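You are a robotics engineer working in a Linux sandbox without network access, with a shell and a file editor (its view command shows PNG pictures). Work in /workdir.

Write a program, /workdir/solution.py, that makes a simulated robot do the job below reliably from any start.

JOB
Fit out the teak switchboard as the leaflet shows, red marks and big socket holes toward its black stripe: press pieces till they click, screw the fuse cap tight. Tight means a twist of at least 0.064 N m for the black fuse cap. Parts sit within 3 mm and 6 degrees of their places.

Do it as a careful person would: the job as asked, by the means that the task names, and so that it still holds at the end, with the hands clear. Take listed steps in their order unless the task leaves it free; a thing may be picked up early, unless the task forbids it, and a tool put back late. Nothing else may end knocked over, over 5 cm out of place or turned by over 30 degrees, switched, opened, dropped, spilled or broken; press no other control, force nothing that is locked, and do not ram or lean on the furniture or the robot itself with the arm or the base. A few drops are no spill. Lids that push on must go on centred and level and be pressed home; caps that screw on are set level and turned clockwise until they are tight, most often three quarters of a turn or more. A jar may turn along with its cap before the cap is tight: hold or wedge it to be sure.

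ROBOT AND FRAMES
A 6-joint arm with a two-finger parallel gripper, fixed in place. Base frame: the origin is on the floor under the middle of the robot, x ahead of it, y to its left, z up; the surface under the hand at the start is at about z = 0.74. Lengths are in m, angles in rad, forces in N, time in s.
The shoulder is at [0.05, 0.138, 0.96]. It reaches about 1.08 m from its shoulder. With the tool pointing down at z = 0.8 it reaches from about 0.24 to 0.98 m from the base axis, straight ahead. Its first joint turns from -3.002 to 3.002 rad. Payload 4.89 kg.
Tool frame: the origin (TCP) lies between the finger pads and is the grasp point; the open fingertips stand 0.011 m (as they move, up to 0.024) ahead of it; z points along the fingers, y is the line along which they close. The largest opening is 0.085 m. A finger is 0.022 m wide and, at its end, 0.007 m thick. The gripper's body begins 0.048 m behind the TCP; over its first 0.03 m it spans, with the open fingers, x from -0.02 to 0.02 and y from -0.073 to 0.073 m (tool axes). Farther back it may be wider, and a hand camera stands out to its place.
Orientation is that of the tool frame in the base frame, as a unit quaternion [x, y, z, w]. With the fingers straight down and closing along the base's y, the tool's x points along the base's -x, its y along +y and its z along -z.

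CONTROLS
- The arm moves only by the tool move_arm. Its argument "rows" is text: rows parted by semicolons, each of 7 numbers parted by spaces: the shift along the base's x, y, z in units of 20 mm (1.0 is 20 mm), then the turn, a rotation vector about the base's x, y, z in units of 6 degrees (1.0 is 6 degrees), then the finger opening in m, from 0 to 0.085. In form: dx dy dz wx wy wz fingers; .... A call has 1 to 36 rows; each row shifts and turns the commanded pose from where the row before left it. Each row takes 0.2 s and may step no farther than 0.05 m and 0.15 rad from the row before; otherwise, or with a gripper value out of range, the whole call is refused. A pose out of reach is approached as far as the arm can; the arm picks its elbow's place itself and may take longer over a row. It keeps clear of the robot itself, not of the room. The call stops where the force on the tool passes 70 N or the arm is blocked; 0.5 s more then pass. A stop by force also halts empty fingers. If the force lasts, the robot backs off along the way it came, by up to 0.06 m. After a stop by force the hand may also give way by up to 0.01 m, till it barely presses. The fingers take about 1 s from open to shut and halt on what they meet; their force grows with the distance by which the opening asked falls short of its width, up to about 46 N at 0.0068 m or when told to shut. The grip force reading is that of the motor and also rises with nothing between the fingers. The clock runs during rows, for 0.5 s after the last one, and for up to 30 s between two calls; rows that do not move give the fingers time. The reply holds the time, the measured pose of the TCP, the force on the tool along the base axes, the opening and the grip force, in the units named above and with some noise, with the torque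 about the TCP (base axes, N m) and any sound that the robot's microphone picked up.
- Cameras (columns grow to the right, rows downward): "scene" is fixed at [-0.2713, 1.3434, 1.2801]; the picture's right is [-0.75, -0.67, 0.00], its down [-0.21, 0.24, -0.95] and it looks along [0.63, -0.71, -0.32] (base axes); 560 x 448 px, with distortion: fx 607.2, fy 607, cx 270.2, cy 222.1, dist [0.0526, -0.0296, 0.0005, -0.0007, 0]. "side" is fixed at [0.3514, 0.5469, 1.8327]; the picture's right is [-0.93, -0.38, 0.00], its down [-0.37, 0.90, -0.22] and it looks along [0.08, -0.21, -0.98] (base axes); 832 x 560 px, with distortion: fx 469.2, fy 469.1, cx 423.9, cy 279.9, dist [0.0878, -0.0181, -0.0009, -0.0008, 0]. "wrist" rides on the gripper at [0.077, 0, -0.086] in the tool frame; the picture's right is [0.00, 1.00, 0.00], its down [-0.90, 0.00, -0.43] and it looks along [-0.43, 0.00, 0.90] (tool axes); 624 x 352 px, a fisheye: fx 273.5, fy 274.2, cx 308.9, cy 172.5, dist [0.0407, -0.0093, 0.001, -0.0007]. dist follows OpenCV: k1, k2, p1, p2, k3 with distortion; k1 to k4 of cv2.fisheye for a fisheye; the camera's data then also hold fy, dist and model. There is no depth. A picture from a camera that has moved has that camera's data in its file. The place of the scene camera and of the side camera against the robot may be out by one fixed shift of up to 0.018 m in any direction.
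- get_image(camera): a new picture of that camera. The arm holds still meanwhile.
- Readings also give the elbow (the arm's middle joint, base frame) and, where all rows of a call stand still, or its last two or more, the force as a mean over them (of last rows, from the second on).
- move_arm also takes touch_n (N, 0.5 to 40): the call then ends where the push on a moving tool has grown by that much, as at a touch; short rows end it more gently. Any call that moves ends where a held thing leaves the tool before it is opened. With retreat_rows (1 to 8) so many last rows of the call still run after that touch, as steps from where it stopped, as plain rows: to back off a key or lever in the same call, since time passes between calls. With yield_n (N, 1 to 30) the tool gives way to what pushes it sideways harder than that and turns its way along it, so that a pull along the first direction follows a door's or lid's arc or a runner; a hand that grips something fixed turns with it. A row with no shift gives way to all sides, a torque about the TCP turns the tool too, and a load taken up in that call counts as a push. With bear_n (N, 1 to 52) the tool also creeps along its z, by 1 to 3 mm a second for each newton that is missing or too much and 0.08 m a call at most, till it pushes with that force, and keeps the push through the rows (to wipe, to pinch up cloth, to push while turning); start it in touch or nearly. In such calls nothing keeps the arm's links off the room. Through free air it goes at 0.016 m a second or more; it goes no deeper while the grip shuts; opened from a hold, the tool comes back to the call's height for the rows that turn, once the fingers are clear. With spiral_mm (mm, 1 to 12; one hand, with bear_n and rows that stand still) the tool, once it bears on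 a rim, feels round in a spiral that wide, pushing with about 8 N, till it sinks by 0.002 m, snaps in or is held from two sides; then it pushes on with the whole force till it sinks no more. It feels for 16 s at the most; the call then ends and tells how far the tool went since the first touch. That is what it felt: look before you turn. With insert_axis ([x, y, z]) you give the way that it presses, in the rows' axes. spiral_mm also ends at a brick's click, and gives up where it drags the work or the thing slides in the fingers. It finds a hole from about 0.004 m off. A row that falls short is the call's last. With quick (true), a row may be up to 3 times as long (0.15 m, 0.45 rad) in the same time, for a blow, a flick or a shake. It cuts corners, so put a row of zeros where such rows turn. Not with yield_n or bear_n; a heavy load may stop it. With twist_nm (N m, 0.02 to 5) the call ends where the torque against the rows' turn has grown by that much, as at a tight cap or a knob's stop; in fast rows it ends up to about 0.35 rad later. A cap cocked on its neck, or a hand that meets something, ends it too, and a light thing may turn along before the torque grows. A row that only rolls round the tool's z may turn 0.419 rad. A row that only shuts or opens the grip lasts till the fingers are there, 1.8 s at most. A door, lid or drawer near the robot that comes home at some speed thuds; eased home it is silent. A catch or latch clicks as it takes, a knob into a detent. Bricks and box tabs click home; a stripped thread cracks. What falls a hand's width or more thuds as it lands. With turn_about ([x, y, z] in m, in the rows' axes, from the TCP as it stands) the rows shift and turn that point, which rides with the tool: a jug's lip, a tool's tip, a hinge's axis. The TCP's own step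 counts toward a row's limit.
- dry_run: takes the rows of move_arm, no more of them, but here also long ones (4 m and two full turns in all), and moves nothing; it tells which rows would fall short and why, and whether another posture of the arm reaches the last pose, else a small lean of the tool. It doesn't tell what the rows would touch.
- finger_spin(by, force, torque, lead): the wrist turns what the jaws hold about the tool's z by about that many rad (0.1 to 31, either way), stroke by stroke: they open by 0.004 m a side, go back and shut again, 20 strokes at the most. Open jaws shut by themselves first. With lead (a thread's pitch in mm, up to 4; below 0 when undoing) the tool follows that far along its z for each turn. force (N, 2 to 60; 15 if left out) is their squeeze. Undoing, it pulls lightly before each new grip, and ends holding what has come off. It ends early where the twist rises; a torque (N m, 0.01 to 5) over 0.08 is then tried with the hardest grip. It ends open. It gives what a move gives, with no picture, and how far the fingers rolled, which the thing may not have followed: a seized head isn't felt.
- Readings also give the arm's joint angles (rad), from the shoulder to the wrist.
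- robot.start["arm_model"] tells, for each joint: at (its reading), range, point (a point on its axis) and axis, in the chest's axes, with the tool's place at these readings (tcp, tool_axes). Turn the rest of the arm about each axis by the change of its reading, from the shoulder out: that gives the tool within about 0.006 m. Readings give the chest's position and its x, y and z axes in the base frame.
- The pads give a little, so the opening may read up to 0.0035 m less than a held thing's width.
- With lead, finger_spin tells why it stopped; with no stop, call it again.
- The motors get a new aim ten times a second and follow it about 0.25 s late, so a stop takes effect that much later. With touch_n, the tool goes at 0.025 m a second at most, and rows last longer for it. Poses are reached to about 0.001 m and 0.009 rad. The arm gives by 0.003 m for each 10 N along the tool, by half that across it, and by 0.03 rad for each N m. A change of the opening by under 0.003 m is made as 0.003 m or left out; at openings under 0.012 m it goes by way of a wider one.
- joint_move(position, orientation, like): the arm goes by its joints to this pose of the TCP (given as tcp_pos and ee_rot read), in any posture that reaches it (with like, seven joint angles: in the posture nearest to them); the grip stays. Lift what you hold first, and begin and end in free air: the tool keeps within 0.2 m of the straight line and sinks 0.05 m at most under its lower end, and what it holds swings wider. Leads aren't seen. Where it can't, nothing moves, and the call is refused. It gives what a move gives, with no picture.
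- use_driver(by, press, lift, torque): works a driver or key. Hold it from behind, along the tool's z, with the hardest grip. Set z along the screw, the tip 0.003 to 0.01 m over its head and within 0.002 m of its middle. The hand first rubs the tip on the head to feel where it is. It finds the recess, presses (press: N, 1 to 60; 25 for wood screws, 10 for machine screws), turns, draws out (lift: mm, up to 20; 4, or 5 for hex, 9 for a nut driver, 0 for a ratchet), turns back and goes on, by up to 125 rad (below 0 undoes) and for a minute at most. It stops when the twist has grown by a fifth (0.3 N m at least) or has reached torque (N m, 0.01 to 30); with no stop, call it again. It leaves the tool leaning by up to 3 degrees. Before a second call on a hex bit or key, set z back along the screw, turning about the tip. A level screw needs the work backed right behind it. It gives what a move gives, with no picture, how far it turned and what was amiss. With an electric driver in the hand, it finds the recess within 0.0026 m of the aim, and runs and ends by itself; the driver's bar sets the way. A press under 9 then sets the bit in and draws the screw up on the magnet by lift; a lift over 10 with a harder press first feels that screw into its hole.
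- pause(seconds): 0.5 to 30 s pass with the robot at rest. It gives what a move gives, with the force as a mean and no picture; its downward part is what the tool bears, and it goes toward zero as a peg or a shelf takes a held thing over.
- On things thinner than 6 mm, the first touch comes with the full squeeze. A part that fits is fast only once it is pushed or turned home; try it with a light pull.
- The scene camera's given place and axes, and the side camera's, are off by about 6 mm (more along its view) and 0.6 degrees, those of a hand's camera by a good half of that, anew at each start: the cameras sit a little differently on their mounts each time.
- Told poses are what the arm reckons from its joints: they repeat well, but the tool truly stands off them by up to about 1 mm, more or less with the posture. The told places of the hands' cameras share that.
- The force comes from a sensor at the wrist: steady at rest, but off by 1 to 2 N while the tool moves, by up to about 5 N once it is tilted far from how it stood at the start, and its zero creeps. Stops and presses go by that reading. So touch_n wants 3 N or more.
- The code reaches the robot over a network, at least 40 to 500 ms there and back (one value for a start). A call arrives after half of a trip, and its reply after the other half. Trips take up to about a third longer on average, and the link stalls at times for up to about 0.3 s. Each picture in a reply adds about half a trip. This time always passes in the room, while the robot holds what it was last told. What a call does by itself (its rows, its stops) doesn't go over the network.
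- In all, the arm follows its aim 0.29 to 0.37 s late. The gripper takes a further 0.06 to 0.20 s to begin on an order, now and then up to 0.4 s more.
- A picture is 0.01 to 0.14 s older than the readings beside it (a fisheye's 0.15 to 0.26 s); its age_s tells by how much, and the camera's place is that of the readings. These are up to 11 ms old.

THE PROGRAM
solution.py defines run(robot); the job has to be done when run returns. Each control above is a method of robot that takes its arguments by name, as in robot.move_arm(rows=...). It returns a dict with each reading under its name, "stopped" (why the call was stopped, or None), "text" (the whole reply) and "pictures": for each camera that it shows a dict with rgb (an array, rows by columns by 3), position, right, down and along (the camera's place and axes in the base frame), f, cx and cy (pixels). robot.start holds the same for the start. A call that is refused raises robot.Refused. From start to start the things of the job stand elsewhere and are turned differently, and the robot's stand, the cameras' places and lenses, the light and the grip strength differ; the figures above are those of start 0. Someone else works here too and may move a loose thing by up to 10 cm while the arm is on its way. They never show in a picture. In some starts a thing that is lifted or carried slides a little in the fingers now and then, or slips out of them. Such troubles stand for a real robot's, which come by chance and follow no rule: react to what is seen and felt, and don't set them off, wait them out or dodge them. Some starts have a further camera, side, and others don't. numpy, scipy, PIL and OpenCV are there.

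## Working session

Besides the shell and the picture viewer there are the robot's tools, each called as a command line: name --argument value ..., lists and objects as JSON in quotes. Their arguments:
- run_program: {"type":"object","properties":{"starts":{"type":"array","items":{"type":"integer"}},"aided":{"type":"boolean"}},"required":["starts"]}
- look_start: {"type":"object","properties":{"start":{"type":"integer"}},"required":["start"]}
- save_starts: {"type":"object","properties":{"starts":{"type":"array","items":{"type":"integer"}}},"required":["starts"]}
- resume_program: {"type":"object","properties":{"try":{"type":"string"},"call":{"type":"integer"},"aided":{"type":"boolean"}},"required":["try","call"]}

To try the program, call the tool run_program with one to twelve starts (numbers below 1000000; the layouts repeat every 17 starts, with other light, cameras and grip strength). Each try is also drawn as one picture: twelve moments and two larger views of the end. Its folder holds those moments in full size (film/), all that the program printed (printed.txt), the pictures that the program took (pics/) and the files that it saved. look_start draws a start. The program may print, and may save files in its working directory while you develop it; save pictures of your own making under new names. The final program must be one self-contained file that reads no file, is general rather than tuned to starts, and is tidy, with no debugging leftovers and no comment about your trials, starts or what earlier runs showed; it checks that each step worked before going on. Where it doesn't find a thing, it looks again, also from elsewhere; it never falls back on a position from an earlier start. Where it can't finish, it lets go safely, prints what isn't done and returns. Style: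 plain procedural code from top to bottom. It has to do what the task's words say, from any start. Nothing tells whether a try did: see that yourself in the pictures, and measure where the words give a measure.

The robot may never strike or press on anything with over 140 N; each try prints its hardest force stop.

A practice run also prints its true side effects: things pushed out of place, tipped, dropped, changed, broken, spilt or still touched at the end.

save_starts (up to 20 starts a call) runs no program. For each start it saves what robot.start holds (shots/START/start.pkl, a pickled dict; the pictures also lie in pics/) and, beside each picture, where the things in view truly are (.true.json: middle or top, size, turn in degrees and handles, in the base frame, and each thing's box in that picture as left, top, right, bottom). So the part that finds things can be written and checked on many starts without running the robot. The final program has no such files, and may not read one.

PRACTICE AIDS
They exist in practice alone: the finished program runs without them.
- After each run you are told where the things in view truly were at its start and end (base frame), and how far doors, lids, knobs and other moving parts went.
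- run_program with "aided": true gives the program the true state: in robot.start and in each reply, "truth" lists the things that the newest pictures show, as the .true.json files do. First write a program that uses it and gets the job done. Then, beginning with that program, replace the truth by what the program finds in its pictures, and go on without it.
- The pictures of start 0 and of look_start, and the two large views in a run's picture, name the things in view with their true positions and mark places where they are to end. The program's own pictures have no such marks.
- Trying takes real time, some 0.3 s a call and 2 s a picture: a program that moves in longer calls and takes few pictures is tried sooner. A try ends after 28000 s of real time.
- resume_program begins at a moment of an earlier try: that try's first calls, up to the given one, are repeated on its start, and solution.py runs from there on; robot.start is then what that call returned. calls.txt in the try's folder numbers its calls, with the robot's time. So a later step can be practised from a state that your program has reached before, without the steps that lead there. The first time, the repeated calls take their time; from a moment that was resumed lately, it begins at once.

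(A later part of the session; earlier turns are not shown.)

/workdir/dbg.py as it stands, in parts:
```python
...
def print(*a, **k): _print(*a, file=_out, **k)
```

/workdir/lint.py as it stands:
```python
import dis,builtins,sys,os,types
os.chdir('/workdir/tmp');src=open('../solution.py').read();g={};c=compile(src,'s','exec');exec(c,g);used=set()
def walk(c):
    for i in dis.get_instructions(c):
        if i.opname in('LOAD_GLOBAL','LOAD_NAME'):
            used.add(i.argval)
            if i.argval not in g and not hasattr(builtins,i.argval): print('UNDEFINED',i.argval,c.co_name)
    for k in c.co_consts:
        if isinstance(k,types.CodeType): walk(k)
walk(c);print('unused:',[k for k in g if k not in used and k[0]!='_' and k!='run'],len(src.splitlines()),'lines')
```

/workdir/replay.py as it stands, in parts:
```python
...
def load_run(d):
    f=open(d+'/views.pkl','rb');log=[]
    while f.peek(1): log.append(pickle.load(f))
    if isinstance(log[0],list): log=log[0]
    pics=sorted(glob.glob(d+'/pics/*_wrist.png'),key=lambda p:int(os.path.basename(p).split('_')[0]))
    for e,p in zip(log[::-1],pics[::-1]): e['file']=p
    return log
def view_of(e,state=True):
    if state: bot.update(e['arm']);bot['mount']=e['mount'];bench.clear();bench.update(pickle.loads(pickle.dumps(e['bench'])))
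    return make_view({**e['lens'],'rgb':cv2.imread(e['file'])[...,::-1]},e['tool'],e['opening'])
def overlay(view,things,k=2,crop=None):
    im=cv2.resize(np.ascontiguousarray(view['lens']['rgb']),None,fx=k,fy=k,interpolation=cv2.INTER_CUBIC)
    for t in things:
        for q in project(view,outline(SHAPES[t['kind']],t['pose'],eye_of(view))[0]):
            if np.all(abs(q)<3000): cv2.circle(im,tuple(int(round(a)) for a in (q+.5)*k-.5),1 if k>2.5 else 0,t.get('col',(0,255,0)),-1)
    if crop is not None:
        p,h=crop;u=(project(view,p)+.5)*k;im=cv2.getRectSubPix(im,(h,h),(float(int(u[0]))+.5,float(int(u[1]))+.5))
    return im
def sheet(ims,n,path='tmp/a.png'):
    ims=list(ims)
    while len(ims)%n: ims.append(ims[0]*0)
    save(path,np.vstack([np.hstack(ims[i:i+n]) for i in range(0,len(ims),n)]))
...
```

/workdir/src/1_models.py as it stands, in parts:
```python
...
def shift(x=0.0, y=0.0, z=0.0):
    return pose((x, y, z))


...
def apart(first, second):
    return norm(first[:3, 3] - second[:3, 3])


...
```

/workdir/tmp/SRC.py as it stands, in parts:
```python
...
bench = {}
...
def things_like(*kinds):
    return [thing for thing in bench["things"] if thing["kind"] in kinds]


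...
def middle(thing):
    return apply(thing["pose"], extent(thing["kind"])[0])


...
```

```bash
cd /workdir && cat src/7_handle.py
```

```text
# ---------------------------------------------------------------- handling

def grasps_at(point, axes, width, depth, leans, aside=0):
    """Grasps that close along the y of the axes and lean about it, the fingertips so deep past
    a point and so far aside (all in millimetres). Each is the tool's pose on the part and the
    width held."""
    back = (aside * MM, 0, fingertip(width * MM) - depth * MM)
    return [(pose(np.multiply(point, MM)) @ axes @ turn("Y", lean) @ pose(back, "ZY", (flip, 180)),
             round(width * MM, 4)) for lean in leans for flip in (180, 0)]


def frame_grasps(place):
    """Grasps across a frame and, to shift it, by those of its rails that lie highest."""
    grasps = []
    across = itertools.product((0, 10, -10, 20, -20, 30, -30), (30, -30, 0, 60, -60), (1.4, 3))
    for lean, x, tip in sorted(across, key=lambda option: abs(option[0]) + 20 * option[2]):
        grasps += grasps_at((x, 0, tip + 11 * abs(np.sin(np.radians(lean)))), pose(), 81.8, 0, [lean])
    # Best is a grasp a little toward the camera's side, so that the frame's end shows.
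    grasps.sort(key=lambda grasp: 180 - tilt(grasp[0]) + 300 * abs(grasp[0][0, 3] * grasp[0][0, 0] - 0.03))
    rails = [(x, side * 32.15, 0) for x in (0, 45, -45, 80, -80) for side in (-1, 1)]
    rails += [(side * 108.85, 0, 90) for side in (-1, 1)]
    heights = [place[2, :2] @ (x, y) for x, y, _ in rails]
    for lean in (0, 25, -25, 40, -40, 52, -52):
        for (x, y, angle), height in zip(rails, heights):
            if height > max(heights) - 4:
                grasps += grasps_at((x, y, 1.4 + 11 * abs(np.sin(np.radians(lean)))), turn("Z", angle), 17, 0, [lean])
    return grasps


def grasps_for(part):
    """The ways to hold a part, best first."""
    kind = part["kind"]
    centre, half = (values / MM for values in bounds(SHAPES[kind]))
    if kind == "frame":
        return frame_grasps(part["pose"])
    if kind in ROUND:
        point = (0, 0, {"knob": 9, "cap": 13, "fuse": 27}[kind])
        holds = [(0, 4, 0), (20, 4, 6), (40, 4, 7), (40, 4, -7), (44, 1.2, -9.5),
                 (90, 4, 0), (135, 4, 7), (135, 4, -7), (180, 4, 0)]
        return [grasp for lean, depth, aside in holds for angle in range(0, 360, 30)
                for grasp in grasps_at(point, turn("Z", angle), 2 * half[0], depth, [lean], aside)]
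    leans = [0, 33, -33, 40, -40, 27, -27, 18, -18, 83, -83, 60, -60, 110, -110, 130, -130, 180]
    return (grasps_at((0, 0, 6), pose(), 2 * half[1], 3.5, leans)
            + grasps_at((0, 0, 6), turn("Z", 90), 2 * half[0], 3.5, leans)
            + grasps_at((0, 0, -14), pose(), 38, 3, [97, -97, 120, -120, 140, -140])
            + [grasp for aside in (0, 14, -14)
               for grasp in grasps_at(centre, turn("X", 90), 2 * half[2], 3, range(0, 360, 15), aside)])


def opening_for(place, grasp, things):
    """The opening with which the hand can reach, grip and lift a part at a place, or None."""
    tool, width = place @ grasp[0], grasp[1]
    if tilt(tool) < 118 or (tool @ bot["mount"])[2, 3] < bench["table"][2, 3] + 0.045:
        return None
    if any(clearance(raised(tool, lift), width, things) < MM for lift in (0, 0.02, 0.04, 0.06)):
        return None
    way = [tool @ shift(z=-back) for back in (0, 0.015, 0.03, APPROACH)]
    way += [raised(way[-1], lift) for lift in (0.02, 0.04)]
    for slack in (0.016, 0.008):
        opening = min(round(width + slack, 3), 0.085)
        if all(clearance(step, opening, things) > 1.5 * MM for step in way):
            return opening
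    return None


def seating(part, grasp, seats, limit):
    """The seat to which a grasp can bring a part, and how near; None if not within the limit."""
    things, roll = all_but(part), posture(part["pose"] @ grasp[0])[2]
    for seat in sorted(seats, key=lambda seat: abs(posture(seat @ grasp[0])[2] - roll / 2)):
        if tilt(seat @ grasp[0]) > 135 and reachable(raised(seat @ grasp[0], 0.09)):
            for height in np.arange(2 * MM, limit + MM / 2, MM):
                if all(clearance(raised(seat, height) @ grasp[0], opening, things) > MM
                       for opening in (grasp[1], loose_opening(grasp[1]))):
                    return seat, height
    return None


def loose_opening(width):
    return min(round(width + 0.011, 3), 0.085)


def free_spots(point, things):
    """A few open spots of the table, the nearest to a point first."""
    grid = work_area(0)[::5, ::5].reshape(-1, 3)
    room = np.min([margin_on_table(grid)] + [distance_to(hull(thing), thing["pose"], grid)
                                             for thing in things], axis=0)
    x, y, _ = apply(inv(bench["table"]), grid).T
    usable = (room > 0.045) & (x > -0.15) & (y < 0.15) & (np.abs(norm(grid[:, :2], axis=1) - 0.62) < 0.2)
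    cost = norm(grid - point, axis=1) - 6 * np.minimum(room, 0.08)
    spots = []
    for spot in grid[usable][np.argsort(cost[usable])]:
        if all(norm(spot - other) > 0.07 for other in spots):
            spots.append(spot)
    return spots[:6]


def stages_for(part, things):
    """Places where a part could be set down, the nearest and least turned first."""
    if part["kind"] == "frame" and "rack" in bench:
        yield from (bench["rack"] @ turn("Z", flip) for flip in (0, 180))
    outside = skin(hull(part))
    for spot in free_spots(part["pose"][:3, 3], things):
        places = [pose(spot, "Z", angle) @ rest @ turn("Z", flip) for angle in range(0, 360, 30)
                  for rest, _ in RESTS[family_of(part["kind"])] for flip in (0, 180)[:1 + (tilt(rest) > 45)]]
        for place in sorted(places, key=lambda place: norm(rotation_between(part["pose"], place))):
            points = apply(place, outside)
            x, _, z = apply(inv(bench["table"]), points).T
            if (z.min() < MM and x.min() > -0.2 and not 1 < tilt(place) < 45
                    and margin_on_table(points).min() > 0.015 and gap_to(things, points) > 0.015):
                yield place


def plan(part, seats, limit):
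    """A grasp on a part, and the seat it can go to with that grasp. Failing that, a place
    on the table from which it can be taken better. Returns grasp, place and release height."""
    things, grasps = all_but(part), grasps_for(part)
    picks = []
    for grasp in grasps:
        if opening_for(part["pose"], grasp, things):
            picks.append(grasp)
            end = seating(part, grasp, seats, limit)
            if end and part["kind"] not in ("narrow", "wide"):
                return grasp, *end
    ends = [grasp for grasp in grasps if picks and seating(part, grasp, seats, limit)]
    best, most = None, 0
    for stage in stages_for(part, things) if picks else ():
        grasp = next((grasp for grasp in picks if opening_for(stage, grasp, things)), None)
        if grasp and (not seats or any(opening_for(stage, end, things) for end in ends)):
            return grasp, stage, None
        choice = sum(bool(opening_for(stage, other, things)) for other in grasps) if grasp else 0
        if choice > most:
            best, most = (grasp, stage, None), choice
    return best


def pick(part, grasp):
    """Take a last look at a part from between the open fingers, grip it and lift it."""
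    bot["grip"] = opening_for(part["pose"], grasp, all_but(part))
    tool = part["pose"] @ grasp[0]
    travel(tool @ shift(z=-APPROACH))
    view = take_view()
    place, support = refine([view], SHAPES[part["kind"]], part["pose"], (2, 2, 0.02, 0.02, 0.02, 3),
                            view["tool"] @ bot["mount"], things=others(part))
    print("pre", round(support, 2), (place - part["pose"])[:3, 3] / MM)
    if support < 0.5 or apart(place, part["pose"]) > 2.5 * MM:
        raise RuntimeError(f"the {part['kind']} is no longer where it was")
    stopped = slide(tool, touch_n=8)
    if stopped and apart(bot["tool"], tool) > 2 * MM:
        back_off(-APPROACH * tool[:3, 2])
        raise RuntimeError(f"the fingers met something on the way to the {part['kind']}")
    opening = bot["grip"]
    set_grip(grasp[1] - 0.012)
    print("shut", bot["reply"]["width"], bot["reply"]["grasp_force"], bot["reply"]["ft_force"], stopped)
    if not -4 * MM < bot["reply"]["width"] - grasp[1] < 2 * MM:
        set_grip(opening)
        back_off(-APPROACH * tool[:3, 2])
        raise RuntimeError(f"the fingers missed the {part['kind']}")
    bench["things"] = all_but(part)
    bot["held"] = {**part, "grasp": grasp[0], "width": grasp[1]}
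    back_off((0, 0, 0.04))


def check_grasp():
    """See how the held part sits in the fingers, and allow for any slide."""
    held, view = bot["held"], take_view()
    expected = view["tool"] @ inv(held["grasp"])
    shape, camera = SHAPES[held["kind"]], view["tool"] @ bot["mount"]
    place, support = refine([view], shape, expected, (0.5, 2, 0.02, 0.02, 0.02, 0.02), camera)
    change = inv(view["tool"]) @ place @ held["grasp"]
    change[1, 3] = 0
    print("hand", round(support, 2), (inv(expected) @ place)[:3, 3] / MM)
    if support > 0.55:
        held["grasp"] = held["grasp"] @ inv(change)


def let_go(place):
    """Open the fingers round the held part, note where it is left and draw the hand away."""
    held, bot["held"] = bot["held"], None
    set_grip(loose_opening(held["width"]))
    part = {"kind": held["kind"], "pose": place}
    bench["things"].append(part)
    back_off((0, 0, 0.035))
    return part


def put_down(place):
    tool = place @ bot["held"]["grasp"]
    travel(raised(tool, 0.02))
    slide(raised(tool, -3 * MM), step=2 * MM, touch_n=4)
    return let_go(place)


def move_stray(patch, kind):
    """Pinch a part that lies anyhow at a patch and set it down on the open table; returns where."""
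    table, options = bench["table"][2, 3], []
    for angle, lean in itertools.product((0, 180, 90, 270), (0, 25, -25)):
        tool = pose((*patch[:2, 3], table), "ZY", (heading(patch[:3, 0]) + angle, 180 + lean))
        tool, height = tool @ shift(z=-fingertip(0.02)), 0.12
        while all(clearance(raised(tool, height - 2 * MM), opening, bench["things"]) > MM
                  for opening in (0.085, 0.065, 0.05, 0.035, 0.02)):
            height -= 2 * MM
        options.append((height + abs(lean) * 0.2 * MM + angle % 180 * 0.03 * MM, raised(tool, height)))
    tool = min(options, key=lambda option: option[0])[1]
    bot["grip"] = 0.085
    travel(raised(tool, APPROACH))
    if slide(tool, touch_n=5):
        bot["blocked"].append(tool)
        back_off((0, 0, 0.01))
    set_grip(0.008)
    print("stray", bot["reply"]["width"], height_over(tool), bot["reply"]["ft_force"])
    if bot["reply"]["width"] < 0.012:
        raise RuntimeError(f"the fingers missed the stray {kind}")
    bot["held"] = {"kind": kind, "grasp": inv(patch) @ tool, "width": 0.085}
    back_off((0, 0, APPROACH))
    spot = free_spots(patch[:3, 3], bench["things"])[0]
    tools = [pose(spot + (0, 0, fingertip(0.02) + 2 * MM), "ZY", (heading(-tool[:3, 0]) + angle, 180))
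             for angle in (0, 45, -45, 90, -90)]
    tool = max(tools, key=lambda tool: clearance(raised(tool, 0.02), 0.085, bench["things"]))
    travel(raised(tool, 0.07))
    slide(tool, step=3 * MM, touch_n=4)
    bench["things"] = all_but(let_go(pose(spot)))
    return spot


def drag_clear(part):
    """With a fingertip on its top, draw a part that cannot be gripped to where it can."""
    things, points = all_but(part), apply(part["pose"], skin(hull(part)))
    gap, grasps = min(gap_to(things, points) - MM, 3 * MM), grasps_for(part)
    ways = [apply(turn("Z", angle), (length, 0, 0)) for length in (0.02, 0.04, 0.07) for angle in range(0, 360, 30)]
    ways = [way for way in ways if margin_on_table(points + way).min() > 0.03
            and all(gap_to(things, points + share * way) > gap for share in (0.25, 0.5, 0.75, 1))]
    if not ways:
        return
    way = max(ways, key=lambda way: sum(bool(opening_for(shift(*way) @ part["pose"], grasp, things))
                                        for grasp in grasps))
    crest = points[points[:, 2] > points[:, 2].max() - 2 * MM]
    top = crest[norm(crest - middle(part), axis=1).argmin()]
    for lean, bearing, roll in itertools.product((0, 20, 35), range(0, 360, 30), (90, -90)):
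        tool = pose(top, "ZYZ", (bearing, 180 - lean, roll)) @ shift(z=-fingertip(0))
        if all(clearance(shift(*(share * way)) @ raised(tool, lift), 0.0, things) > 2 * MM
               for share in (0, 0.5, 1) for lift in (0, 0.03, 0.06)):
            bot["grip"] = 0.0
            travel(raised(tool, 0.03))
            slide(raised(tool, -3 * MM), step=2 * MM, touch_n=4)
            slide(shift(*way) @ bot["aim"], step=4 * MM, bear_n=4, insert_axis=[0, 0, -1])
            print("drag", way / MM, lean)
            back_off((0, 0, 0.035))
            part["pose"] = shift(*way) @ part["pose"]
            return


def fetch(kind, seats, limit):
    """Get a part of a kind into the hand, held so that it can go to one of the seats.
    Returns that seat, and how near to it the fingers can bring the part."""
    bench["visits"], surveys = [], bench["surveys"]
    for _ in range(24):
        loose = [part for part in things_like(kind, family_of(kind))
                 if not part.get("seated") and visits(part) < 3]
        if not loose and bench["surveys"] > surveys:
            break
        if not loose:
            survey()
            continue
        part = min(loose, key=lambda part: (visits(part), part["kind"] != kind, apart(part["pose"], bot["tool"])))
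        again = visits(part)
        part = inspect(part)
        print("seen", part and (part["kind"], round(part["support"], 2)))
        if not part or part["kind"] not in ((kind, family_of(kind)) if again else (kind,)):
            continue
        step = plan(part, seats, limit)
        if not step and again and kind in LOOSE:
            drag_clear(part)
        if step:
            grasp, place, height = step
            print("plan", round(180 - tilt(grasp[0])), grasp[1], height)
            pick(part, grasp)
            if kind == "frame" and height and tilt(part["pose"]) < 2:
                bench.setdefault("rack", part["pose"])
            if height:
                return place, height
            put_down(place)
    raise RuntimeError(f"no {kind} is to be had")
```

```bash
cd /workdir && cat src/8_job.py; cat dbg.py e3.py build.sh
```

```text
# ---------------------------------------------------------------- the job

def list_steps():
    """The leaflet's steps in their order: the kind of part and its seat on the board.
    The frame by the stripe goes on after the other one."""
    order = ("socket", "rocker", "regulator", "blank", "bell", "holder", "lamp")
    steps = [(kind, shift(x * MM, y * MM)) for wanted in order
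             for kind, x, y, _ in list_wells() if kind == wanted]
    wells = dict(steps)
    steps += [("frame", shift(y=y * MM)) for y in sorted(ROWS)]
    return steps + [("knob", raised(wells["regulator"], 13.2 * MM)), ("fuse", wells["holder"]),
                    ("cap", raised(wells["holder"], 13 * MM))]


def lower_onto(seat, height):
    """Lower the held part past the rim of its seat toward a height, feeling for the way in."""
    kind = bot["held"]["kind"]
    fit = FITS[family_of(kind)]
    travel(raised(seat, fit["rim"] + 0.02) @ bot["held"]["grasp"])
    for _ in range(2):
        check_grasp()
        tool = seat @ bot["held"]["grasp"]
        move(raised(tool, fit["rim"] + 5 * MM))
        slide(raised(tool, height), step=3 * MM, touch_n=fit["push"] / 5 + 3)
        print("down", (bot["tool"] - tool)[:3, 3] / MM, bot["reply"]["ft_force"])
        if height_over(tool) > fit["in"]:
            bear_down(10, spiral_mm=5)
            print("spiral", (bot["tool"] - tool)[:3, 3] / MM, bot["reply"]["ft_force"])
        if height_over(tool) < fit["in"] + 2 * MM:
            push_down(raised(tool, height), fit["push"])
            print("push", (bot["tool"] - tool)[:3, 3] / MM, bot["reply"]["ft_force"])
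        if height_over(tool) < min(fit["in"], 11.5 * MM):
            return
        back_off((0, 0, fit["rim"] + 0.02 - height_over(tool)))
    raise RuntimeError(f"the {kind} does not go in")


def press(seat, fit, force):
    """Press on a part with the fingertips until it clicks; returns how proud it then stands."""
    top = raised(seat, fit["top"])
    tools = [top @ pose((0, 0, fingertip(fit["opening"])), "ZY", (flip, 180)) for flip in (0, 180)]
    roll = posture(bot["tool"])[2]
    tool = min(filter(reachable, tools), key=lambda tool: abs(posture(tool)[2] - roll))
    bot["grip"] = fit["opening"]
    travel(raised(tool, 0.03))
    slide(raised(tool, -4 * MM), touch_n=6)
    print("touch", (bot["tool"] - tool)[:3, 3] / MM, bot["heard"].split())
    if -2 * MM < height_over(tool) < 0.015:
        push_down(raised(tool, -4 * MM), force)
        print("press", (bot["tool"] - tool)[:3, 3] / MM, bot["reply"]["ft_force"], bot["heard"].split())
    proud = height_over(tool)
    back_off((0, 0, 0.03 + tool[2, 3] - bot["aim"][2, 3]))
    return proud


def screw_tight(seat):
    """Turn the cap clockwise until the wrist feels it tight; returns whether it did.
    A cap that binds too soon sits askew, and is turned back."""
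    tools = [seat @ pose((0, 0, 0.012 + fingertip(0.02)), "ZY", (angle, 180)) for angle in range(0, 360, 15)]
    tool = min(filter(reachable, tools), key=lambda tool: abs(posture(tool)[2] + 80))
    bot["grip"], rolled = 0.032, 0.0
    travel(raised(tool, 0.025))
    slide(tool, touch_n=5)
    for _ in range(2):
        reply = take_reply(bot["robot"].finger_spin(by=25, force=15, torque=CAP_TORQUE, lead=1))
        rolled += reply["fingers rolled"]
        print("spin", reply["stopped"], rolled)
        if reply["stopped"]:
            break
    tight = "torque asked" in str(reply["stopped"]) and rolled > 1.5 * np.pi
    if not tight:
        take_reply(bot["robot"].finger_spin(by=-min(rolled + 1, 25), force=30, lead=-1))
    bot["aim"] = bot["tool"].copy()
    set_grip(0.032)
    back_off((0, 0, 0.035))
    return tight


def make_fast(kind, seat):
    """Press or screw a part home, and feel that its top is where it should be."""
    fit = FITS[family_of(kind)]
    if not fit["clicks"]:
        return (kind != "cap" or screw_tight(seat)) and abs(press(seat, fit, 0)) < 2 * MM
    return any(abs(press(seat, fit, force)) < 2 * MM and "snap" in bot["heard"] for force in (58, 68))


def fit_part(kind, seat):
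    """Fetch a part, set it into its seat and make it fast there."""
    fit = FITS[family_of(kind)]
    part = next((part for part in things_like(kind) if apart(part["pose"], seat) < MM), None)
    if not part:
        turns = range(0, 360, 360 if kind in ("rocker", "socket") else fit["turn"])
        seat, height = fetch(kind, [seat @ turn("Z", angle) for angle in turns], fit["release"])
        bot["heard"] = ""
        lower_onto(seat, height)
        part = let_go(seat)
    if not part.get("seated") and not make_fast(kind, seat):
        bench["things"], bot["lost"] = all_but(part), part
        raise RuntimeError(f"the {kind} is not home")
    part["seated"] = True
    bench["picture"] = board_picture()[1]


def empty_hand():
    """Lift the hand, and set down on the table whatever it holds."""
    back_off((0, 0, 0.03))
    if bot["held"]:
        held = {**bot["held"], "pose": bot["tool"] @ inv(bot["held"]["grasp"])}
        stages = (stage for stage in stages_for(held, bench["things"])
                  if opening_for(stage, (held["grasp"], held["width"]), bench["things"]))
        put_down(next(stages, bot["held"].get("pose", held["pose"])))


def retrieve():
    """Look for the part that has gone astray, and bring it to where it can be taken again."""
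    kind, point = bot["lost"]["kind"], bot["lost"]["pose"][:3, 3]
    count, views = len(bench["things"]), look_round(point)
    if kind == "frame":
        frame = recognise(views, point, ["frame"], 0.12, bench["things"])
        bench["things"] += [frame] if frame else []
    refresh(views, point, 0.25)
    patch = None if kind == "frame" else stray_on_board()
    if patch is None and kind != "frame" and len(bench["things"]) <= count:
        patch = stray_on_table(views, point)
    if patch is not None:
        point = move_stray(patch, kind)
        refresh(look_round(point), point, 0.16)
    bot["lost"] = None


def persist(kind, seat):
    """Try one step of the leaflet several times; returns whether it is done."""
    bot["blocked"] = []
    for attempt in range(6):
        try:
            if attempt:
                empty_hand()
            if bot["lost"]:
                retrieve()
            fit_part(kind, bench["board"] @ seat)
            return True
        except (RuntimeError, bot["robot"].Refused) as setback:
            print(f"Setback: {setback}.")
    return False


def run(robot):
    steps = list_steps()
    connect(robot)
    try:
        calibrate(find_board())
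        feel_board()
        find_leaflet()
        survey()
        bench["picture"] = board_picture()[1]
        while steps and persist(*steps[0]):
            steps.pop(0)
        empty_hand()
    except (RuntimeError, robot.Refused) as setback:
        print(f"Setback: {setback}.")
    if steps:
        print("Not fitted: " + ", ".join(kind for kind, _ in steps) + ".")
    else:
        print("The switchboard is fitted out.")


# ---- development hooks
import pickle as _pk
np.set_printoptions(suppress=True, linewidth=200, precision=2, legacy="1.25")
_log = []
_make_view = make_view
def make_view(picture, tool, opening):
    _log.append({"lens": {k: v for k, v in picture.items() if k != "rgb"}, "tool": tool, "opening": opening,
                 "mount": bot["mount"], "truth": bot.get("truth"), "bench": _pk.loads(_pk.dumps({k: v for k, v in bench.items() if k != "picture"})),
                 "arm": {k: bot[k] for k in ("base", "side", "span", "wrist", "hand", "told mount")},
                 "who": [f.name for f in __import__("traceback").extract_stack()[-6:-2]], "t": bot["reply"]["time_s"], "held": _pk.loads(_pk.dumps(bot["held"])), "call": _calls[0]})
    with open("views.pkl", "ab") as f: _pk.dump(_log[-1], f)
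    view = _make_view(picture, tool, opening); view["n"] = len(_log) - 1
    return view
_calls = [0]
class _Count:
    def __init__(s, r): s.r = r; s.start = r.start; s.Refused = r.Refused
    def __getattr__(s, n):
        f = getattr(s.r, n)
        def g(**k):
            _calls[0] += 1
            r = f(**k)
            if n == 'get_image': bot['truth'] = r.get('truth')
            else:
                extra = [l for l in r['text'].split('\n') if not l.startswith(('time_s','tcp_pos','ee_rot','ft_force','mean force','torque','width','grasp_force','joint','elbow','chest')) and 'stops so far' not in l]
                if extra and 'as much as was asked' not in str(extra): print('   >', _calls[0], r['ft_force'], ' / '.join(extra)[:260])
            return r
        return g
def snap(name):
    st = {k: v for k, v in bot.items() if k not in ("robot", "reply")}
    st["reply"] = {k: v for k, v in bot["reply"].items() if k != "pictures"}
    _pk.dump((st, bench), open(f"state_{_calls[0]}.pkl", "wb"))
    print(f"== {name} call {_calls[0]} t {bot['reply']['time_s']}")
_out = open("log.txt", "w", buffering=1)
_print = print
def print(*a, **k): _print(*a, file=_out, **k)
_run,_persist=run,persist
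def persist(kind,seat):
    snap(kind);return _persist(kind,seat)
def print(*a,**k):
    if str(a[0]).startswith('Setback'): a=a+('call',_calls[0],'t',bot['reply']['time_s'],'view',len(_log),'at',np.round(apply(inv(bench.get('table',np.eye(4))),bot['tool'][:3,3])*1e3))
    _print(*a,file=_out,**k)
    if str(a[0]).startswith(('Not fit','The sw')): _print(*a)
    if bot['reply']['time_s']>3300: raise SystemExit('too long')
def run(robot):
    _run(_Count(robot));snap('end');look_at(bench['board'][:3,3],.25,heading(bench['board'][:3,1]),15)
cd /workdir; cat src/[0-9]*.py "$@" > solution.py; python3 lint.py
```

```bash
cd /workdir && ls runs/021_start213 | head -40; ls runs/021_start213/film; ls runs/021_start213/pics | tail -2; ls runs/*.png 2>/dev/null | tail -3
```

```text
calls.txt
film
film.png
log.txt
pics
printed.txt
solution.py
state_118.pkl
state_174.pkl
state_211.pkl
state_279.pkl
state_313.pkl
state_350.pkl
state_402.pkl
state_428.pkl
state_500.pkl
state_530.pkl
state_579.pkl
state_58.pkl
state_607.pkl
state_638.pkl
state_669.pkl
state_693.pkl
state_714.pkl
state_743.pkl
state_91.pkl
views.pkl
00_0s.png
01_50s.png
02_104s.png
03_165s.png
04_241s.png
05_380s.png
06_527s.png
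07_768s.png
08_905s.png
09_1116s.png
10_1304s.png
11_1589s.png
807_wrist.json
807_wrist.png
```

```bash
cd /workdir && grep -n -B3 -A1 "no longer" runs/021_start213/log.txt | cut -c1-200 | head -40; grep -n -B3 -A1 "no longer" runs/021_start215/log.txt | cut -c1-200 | head -30;  grep -n -B12 -A8 "does not go in" runs/021_start215/log.txt runs/021_start205/log.txt | cut -c1-220 | head -60; cat replay.py
```

```text
124-seen ('blank', 0.84)
125-plan 83 0.045 None
126-pre 0.48 [-0.54  0.6   0.36]
127:Setback: the blank is no longer where it was. call 435 t 857.5 view 101 at [ 27. 167.  75.]
128-seen ('blank', 0.87)
129-plan 83 0.045 None
130-pre 0.48 [-0.4   0.59  0.33]
131:Setback: the blank is no longer where it was. call 442 t 881.2 view 104 at [ 26. 167.  76.]
132-seen ('blank', 0.85)
133-plan 83 0.045 None
134-pre 0.45 [-0.5   0.73  0.4 ]
135:Setback: the blank is no longer where it was. call 449 t 905.5 view 107 at [ 26. 167.  76.]
136-seen ('blank', 0.86)
137-plan 83 0.045 None
138-pre 0.49 [-0.66  0.18  0.2 ]
139:Setback: the blank is no longer where it was. call 456 t 929.1 view 110 at [ 26. 167.  75.]
140-seen ('blank', 0.81)
111-seen ('rocker', 0.78)
112-plan 83 0.045 None
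113-pre 0.45 [-0.33 -0.12  0.16]
114:Setback: the rocker is no longer where it was. call 390 t 700.0 view 88 at [ 466. -147.   75.]
115-seen ('rocker', 0.77)
116-plan 83 0.045 None
117-pre 0.43 [-0.85  0.14  0.4 ]
118:Setback: the rocker is no longer where it was. call 397 t 717.5 view 91 at [ 466. -148.   75.]
119-seen ('rocker', 0.76)
120-plan 83 0.045 None
121-pre 0.48 [-0.9   0.09  0.44]
122:Setback: the rocker is no longer where it was. call 404 t 735.0 view 94 at [ 466. -147.   75.]
123-seen ('rocker', 0.79)
runs/021_start215/log.txt-29-seen None
runs/021_start215/log.txt-30-seen ('holder', 0.9)
runs/021_start215/log.txt-31-seen ('rocker', 0.79)
runs/021_start215/log.txt-32-plan 40 0.045 0.009000000000000001
runs/021_start215/log.txt-33-pre 0.77 [ 0.33  0.12 -0.01]
runs/021_start215/log.txt-34-shut 0.0447 44.7 [3.0, 0.5, -2.4] None
runs/021_start215/log.txt-35-hand 0.49 [ 0.41  0.03 -0.91]
runs/021_start215/log.txt-36-down [ 0.2  -0.56 14.06] [-1.5, 0.3, 2.6]
runs/021_start215/log.txt-37-push [ 0.4  -1.26 13.46] [-5.2, 1.2, 22.0]
runs/021_start215/log.txt-38-hand 0.5 [ 0.33 -0.06 -0.72]
runs/021_start215/log.txt-39-down [ 0.3  -0.76 14.56] [-1.8, 1.2, 2.1]
runs/021_start215/log.txt-40-push [ 0.4  -1.06 13.36] [-5.4, 1.1, 21.9]
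runs/021_start215/log.txt:41:Setback: the rocker does not go in. call 178 t 297.0 view 52 at [-25.  43.  96.]
runs/021_start215/log.txt-42-seen ('rocker', 0.84)
runs/021_start215/log.txt-43-plan 0 0.045 0.002
runs/021_start215/log.txt-44-pre 0.79 [-0.08  0.06  0.03]
runs/021_start215/log.txt-45-shut 0.0451 45.0 [0.3, 0.5, 0.5] None
runs/021_start215/log.txt-46-hand 0.72 [-0.41  0.13  0.2 ]
runs/021_start215/log.txt-47-down [ 0.29  0.62 12.12] [1.2, 0.5, 0.5]
runs/021_start215/log.txt-48-push [0.19 0.52 4.62] [-4.9, -1.8, 20.8]
runs/021_start215/log.txt-49-touch [0.29 0.21 5.56] []
--
runs/021_start205/log.txt-175-pre 0.95 [-0.1   0.28 -0.14]
runs/021_start205/log.txt-176-shut 0.0453 58.7 [-1.5, -0.5, -1.2] None
runs/021_start205/log.txt-177-hand 0.55 [ 0.25 -0.1  -0.4 ]
runs/021_start205/log.txt-178-down [ 0.25 -0.58 20.34] [-0.5, 1.7, 1.2]
runs/021_start205/log.txt-179-   > 638 [-0.7, 1.4, 1.1] the tool went since the first touch: [-0.0004, -0.0019, -0.0066] / stopped in row 8: it sank and bears again, or is held from two sides; the commanded pose is now t
runs/021_start205/log.txt-180-spiral [-0.05 -2.78 13.64] [-0.7, 1.4, 1.1]
runs/021_start205/log.txt-181-push [ 0.45 -2.98 13.64] [-7.9, 0.0, 22.2]
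runs/021_start205/log.txt-182-hand 0.51 [ 0.26 -0.12 -0.42]
runs/021_start205/log.txt-183-down [ 0.45  0.12 20.24] [0.1, 1.4, 1.6]
runs/021_start205/log.txt-184-   > 646 [-0.1, 1.7, 1.6] the tool went since the first touch: [-0.0007, -0.0023, -0.0066] / stopped in row 8: it sank and bears again, or is held from two sides; the commanded pose is now t
runs/021_start205/log.txt-185-spiral [-0.25 -2.48 13.84] [-0.1, 1.7, 1.6]
runs/021_start205/log.txt-186-push [ 0.15 -2.68 13.44] [-8.8, -0.3, 22.2]
runs/021_start205/log.txt:187:Setback: the lamp does not go in. call 650 t 1295.3 view 147 at [-75.  43.  95.]
runs/021_start205/log.txt-188-seen ('lamp', 0.91)
runs/021_start205/log.txt-189-plan 0 0.045 0.002
runs/021_start205/log.txt-190-pre 0.92 [-0.14 -0.22  0.11]
runs/021_start205/log.txt-191-shut 0.0447 59.1 [-0.3, 0.2, -0.1] None
runs/021_start205/log.txt-192-hand 0.67 [-0.66 -0.12  0.31]
runs/021_start205/log.txt-193-down [ 0.25  0.01 17.64] [-0.4, -0.1, -0.6]
runs/021_start205/log.txt-194-   > 672 [0.1, 0.4, 0.4] the tool went since the first touch: [-0.0008, -0.0006, 0.0001] / stopped in row 8: it sank and bears again, or is held from two sides; the commanded pose is now the
runs/021_start205/log.txt-195-spiral [-0.75 -0.59  0.84] [0.1, 0.4, 0.4]
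import glob,pickle,json,os,sys,time
src=''.join(open(f).read() for f in sorted(glob.glob('/workdir/src/[0-9]*.py')))
exec(compile(src,'SRC','exec'))
open('/workdir/tmp/SRC.py','w').write(src)
bot.update(blocked=[],held=None)
from common import truth,save
np.set_printoptions(suppress=True,linewidth=200,precision=1)
def load_run(d):
    f=open(d+'/views.pkl','rb');log=[]
    while f.peek(1): log.append(pickle.load(f))
    if isinstance(log[0],list): log=log[0]
    pics=sorted(glob.glob(d+'/pics/*_wrist.png'),key=lambda p:int(os.path.basename(p).split('_')[0]))
    for e,p in zip(log[::-1],pics[::-1]): e['file']=p
    return log
def view_of(e,state=True):
    if state: bot.update(e['arm']);bot['mount']=e['mount'];bench.clear();bench.update(pickle.loads(pickle.dumps(e['bench'])))
    return make_view({**e['lens'],'rgb':cv2.imread(e['file'])[...,::-1]},e['tool'],e['opening'])
def overlay(view,things,k=2,crop=None):
    im=cv2.resize(np.ascontiguousarray(view['lens']['rgb']),None,fx=k,fy=k,interpolation=cv2.INTER_CUBIC)
    for t in things:
        for q in project(view,outline(SHAPES[t['kind']],t['pose'],eye_of(view))[0]):
            if np.all(abs(q)<3000): cv2.circle(im,tuple(int(round(a)) for a in (q+.5)*k-.5),1 if k>2.5 else 0,t.get('col',(0,255,0)),-1)
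    if crop is not None:
        p,h=crop;u=(project(view,p)+.5)*k;im=cv2.getRectSubPix(im,(h,h),(float(int(u[0]))+.5,float(int(u[1]))+.5))
    return im
def sheet(ims,n,path='tmp/a.png'):
    ims=list(ims)
    while len(ims)%n: ims.append(ims[0]*0)
    save(path,np.vstack([np.hstack(ims[i:i+n]) for i in range(0,len(ims),n)]))
NAMES={'socket module':'socket','rocker switch module':'rocker','fan regulator':'regulator','blue bell push':'bell','blank module':'blank','red pilot lamp':'lamp','fuse holder':'holder','beige cover frame':'frame','cartridge fuse':'fuse'}
def true_thing(e):
    k=NAMES[e['name']];P=pose(e['centre'],'ZY',(e['yaw'],-e['tilt']))
    return {'kind':k,'pose':P@shift(z=-e['size'][2]/2+(0 if k in('frame','fuse') else .02))}
def load_state(d,c):
    st,b=pickle.load(open(f'runs/{d}/state_{c}.pkl','rb'));bot.update(st);bench.clear();bench.update(b)
def ideal(s):
    load_state('013_start0',51);T=truth(s);f=[e for e in T if 'cartridge' in e['name']][0]
    tb=pose((*f['centre'][:2],.74),'Z',f['yaw'])@shift(.27,.13);bench['table']=tb;bench['board']=raised(tb,.045)
    bench['edges']=ConvexHull(apply(tb,[(-.5,-.22,0),(.68,-.22,0),(.68,.34,0),(-.5,.34,0)])[:,:2]).equations
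    th=[{'kind':'board','pose':bench['board']}]
    for e in T:
        t=true_thing(e)
        if t['kind']=='frame': t['pose']=pose(e['centre'],'ZX',(e['yaw'],-e['tilt']))@shift(z=-.0031)
        elif t['kind']!='fuse': t['pose'][2,3]=.74+(.012 if e['tilt'] else .02)
        th.append(t)
    bench['things']=th
```

View /workdir/runs/021_start213/pics/807_wrist.png

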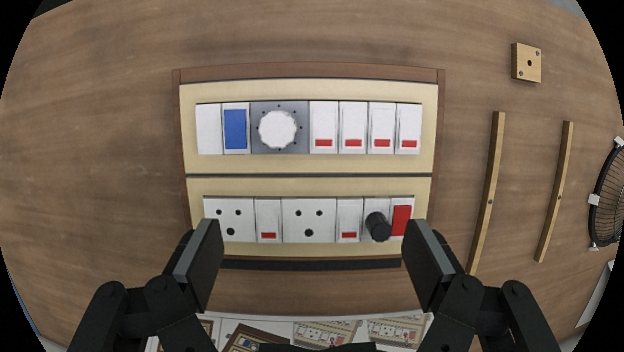

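```bash
cd /workdir && cat > t5.py <<'E'
from replay import *
ims=[]
for d,vs in (('021_start213',[100,106]),('021_start215',[87,93,50]),('021_start205',[145]),('021_start210',[29]),('021_start200',[50]),('021_start216',[29])):
    log=load_run('runs/'+d)
    for n in vs:
        e=log[n];v=view_of(e)
        th=[t for t in bench['things'] if t['kind'] not in('board','leaflet') and apart(t['pose'],v['tool'])<.12]
        if e['held']: th=[{'kind':e['held']['kind'],'pose':v['tool']@inv(e['held']['grasp'])}]
        ims.append(overlay(v,th,k=2,crop=((v['tool']@shift(z=.03))[:3,3],440)));print(d,n,e['who'])
sheet(ims,3)
E
python3 t5.py
```

```text
021_start213 100 ['persist', 'fit_part', 'fetch', 'pick']
021_start213 106 ['persist', 'fit_part', 'fetch', 'pick']
021_start215 87 ['persist', 'fit_part', 'fetch', 'pick']
021_start215 93 ['persist', 'fit_part', 'fetch', 'pick']
021_start215 50 ['persist', 'fit_part', 'lower_onto', 'check_grasp']
021_start205 145 ['persist', 'fit_part', 'lower_onto', 'check_grasp']
021_start210 29 ['persist', 'fit_part', 'fetch', 'pick']
021_start200 50 ['persist', 'fit_part', 'fetch', 'pick']
021_start216 29 ['persist', 'fit_part', 'fetch', 'pick']
```

View /workdir/tmp/a.png

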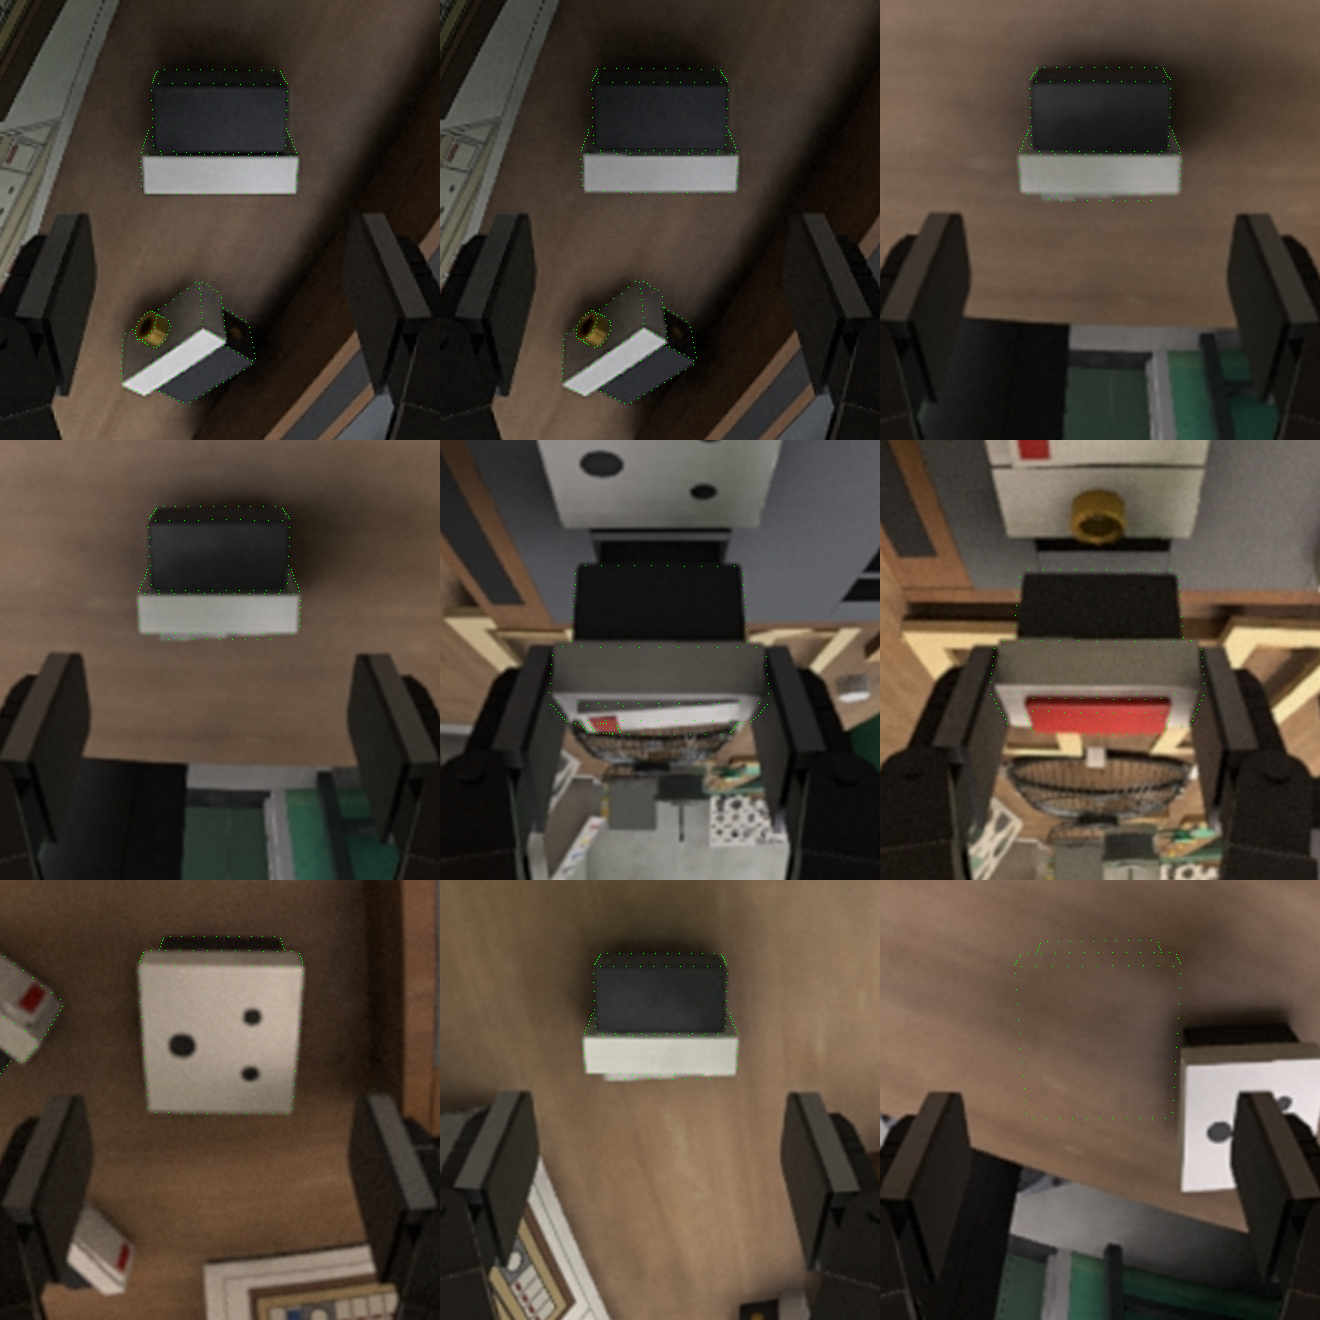

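```bash
cd /workdir && cat runs/02[01]_*/log.txt | grep '^pre' | awk '{print $2}' | sort -n | head -30 | tr '\n' ' '; echo; cat runs/02[01]_*/log.txt | grep '^hand' | tr -d '[]' | awk '{d=sqrt($3*$3+$5*$5); if (d>1.3||$2<0.45) print}' | sort -k2 -n | tr '\n' ';' | cut -c1-2500; echo; cat runs/02[01]_*/log.txt | grep -c '^hand';  cat runs/02[01]_*/log.txt | grep  '^hand' | awk '$2<=0.55' | wc -l; grep -B3 -A3 "missed" runs/021_start210/log.txt; grep -B3 -A12 "cannot get" runs/021_start205/log.txt | cut -c1-150; for d in runs/021_*; do grep -c '^shut' $d/log.txt; done | tr '\n' ' '
```

```text
0.0 0.0 [ [ [ [ [ [ [ [ [ [ [ [ [ [ [ [ [ [ [ [ [ [ [ [ [ [ [ [ 
hand 0.25 -0.27 -0.63  0.44;hand 0.34 -0.08  0.01 -0.04;hand 0.39 -0.59  0.23  1.31;hand 0.39 1.07 0.25 0.77;hand 0.43 -0.17 -0.55 -0.04;hand 0.44  1.98 -0.03 -0.94;hand 0.44 -0.41 -0.75 -0.06;hand 0.5  0.89 -0.65 -1.46;

313
41
plan 0 0.045 0.002
pre 0.95 [ 0.01 -0.13  0.01]
shut 0.0333 0.0 [-0.1, -0.2, 0.2] None
Setback: the fingers missed the socket. call 71 t 136.0 view 30 at [178.  76.  89.]
seen None
seen ('socket', 0.79)
plan 0 0.045 0.002
seen ('rocker', 0.79)
seen ('rocker', 0.74)
drag [ 20.   -34.64   0.  ] 20
Setback: the camera cannot get a view. call 380 t 748.1 view 91 at [ 33.  92. 208.]
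seen ('rocker', 0.72)
plan 60 0.045 None
pre 0.81 [-0.    0.19  0.08]
shut 0.0447 58.7 [-0.6, 0.6, 2.8] None
seen ('rocker', 0.74)
plan 33 0.045 0.004
pre 0.76 [-0.2  -0.43 -0.21]
shut 0.0447 59.0 [-1.5, 2.1, 3.7] None
hand 0.73 [-0.09 -0.07  0.14]
down [ 0.4   0.66 12.19] [0.0, 2.5, -0.4]
push [0.3  0.66 5.49] [-6.5, 1.6, 21.3]
touch [-0.21 -0.18  5.76] []
25 25 27 25 26 22 23 24 24 22 
```

```bash
cd /workdir && cat > t5.py <<'E'
from replay import *
ims=[]
for d in ('021_start213','021_start210'):
    log=load_run('runs/'+d)
    calls=[int(l.split()[3]) for l in open(f'runs/{d}/log.txt') if l.startswith(('== knob','== fuse','== cap'))]
    for c,k in zip(calls,('knob','fuse','cap')):
        es=[e for e in log if e['call']>c]
        for e in [es[0],[e for e in es if e['who'][-1]=='pick'][0]]:
            v=view_of(e);t=things_like(k)[0]
            ims.append(overlay(v,[],k=4,crop=(middle(t),300)))
sheet(ims,6)
E
python3 t5.py
```

```text
(no output)
```

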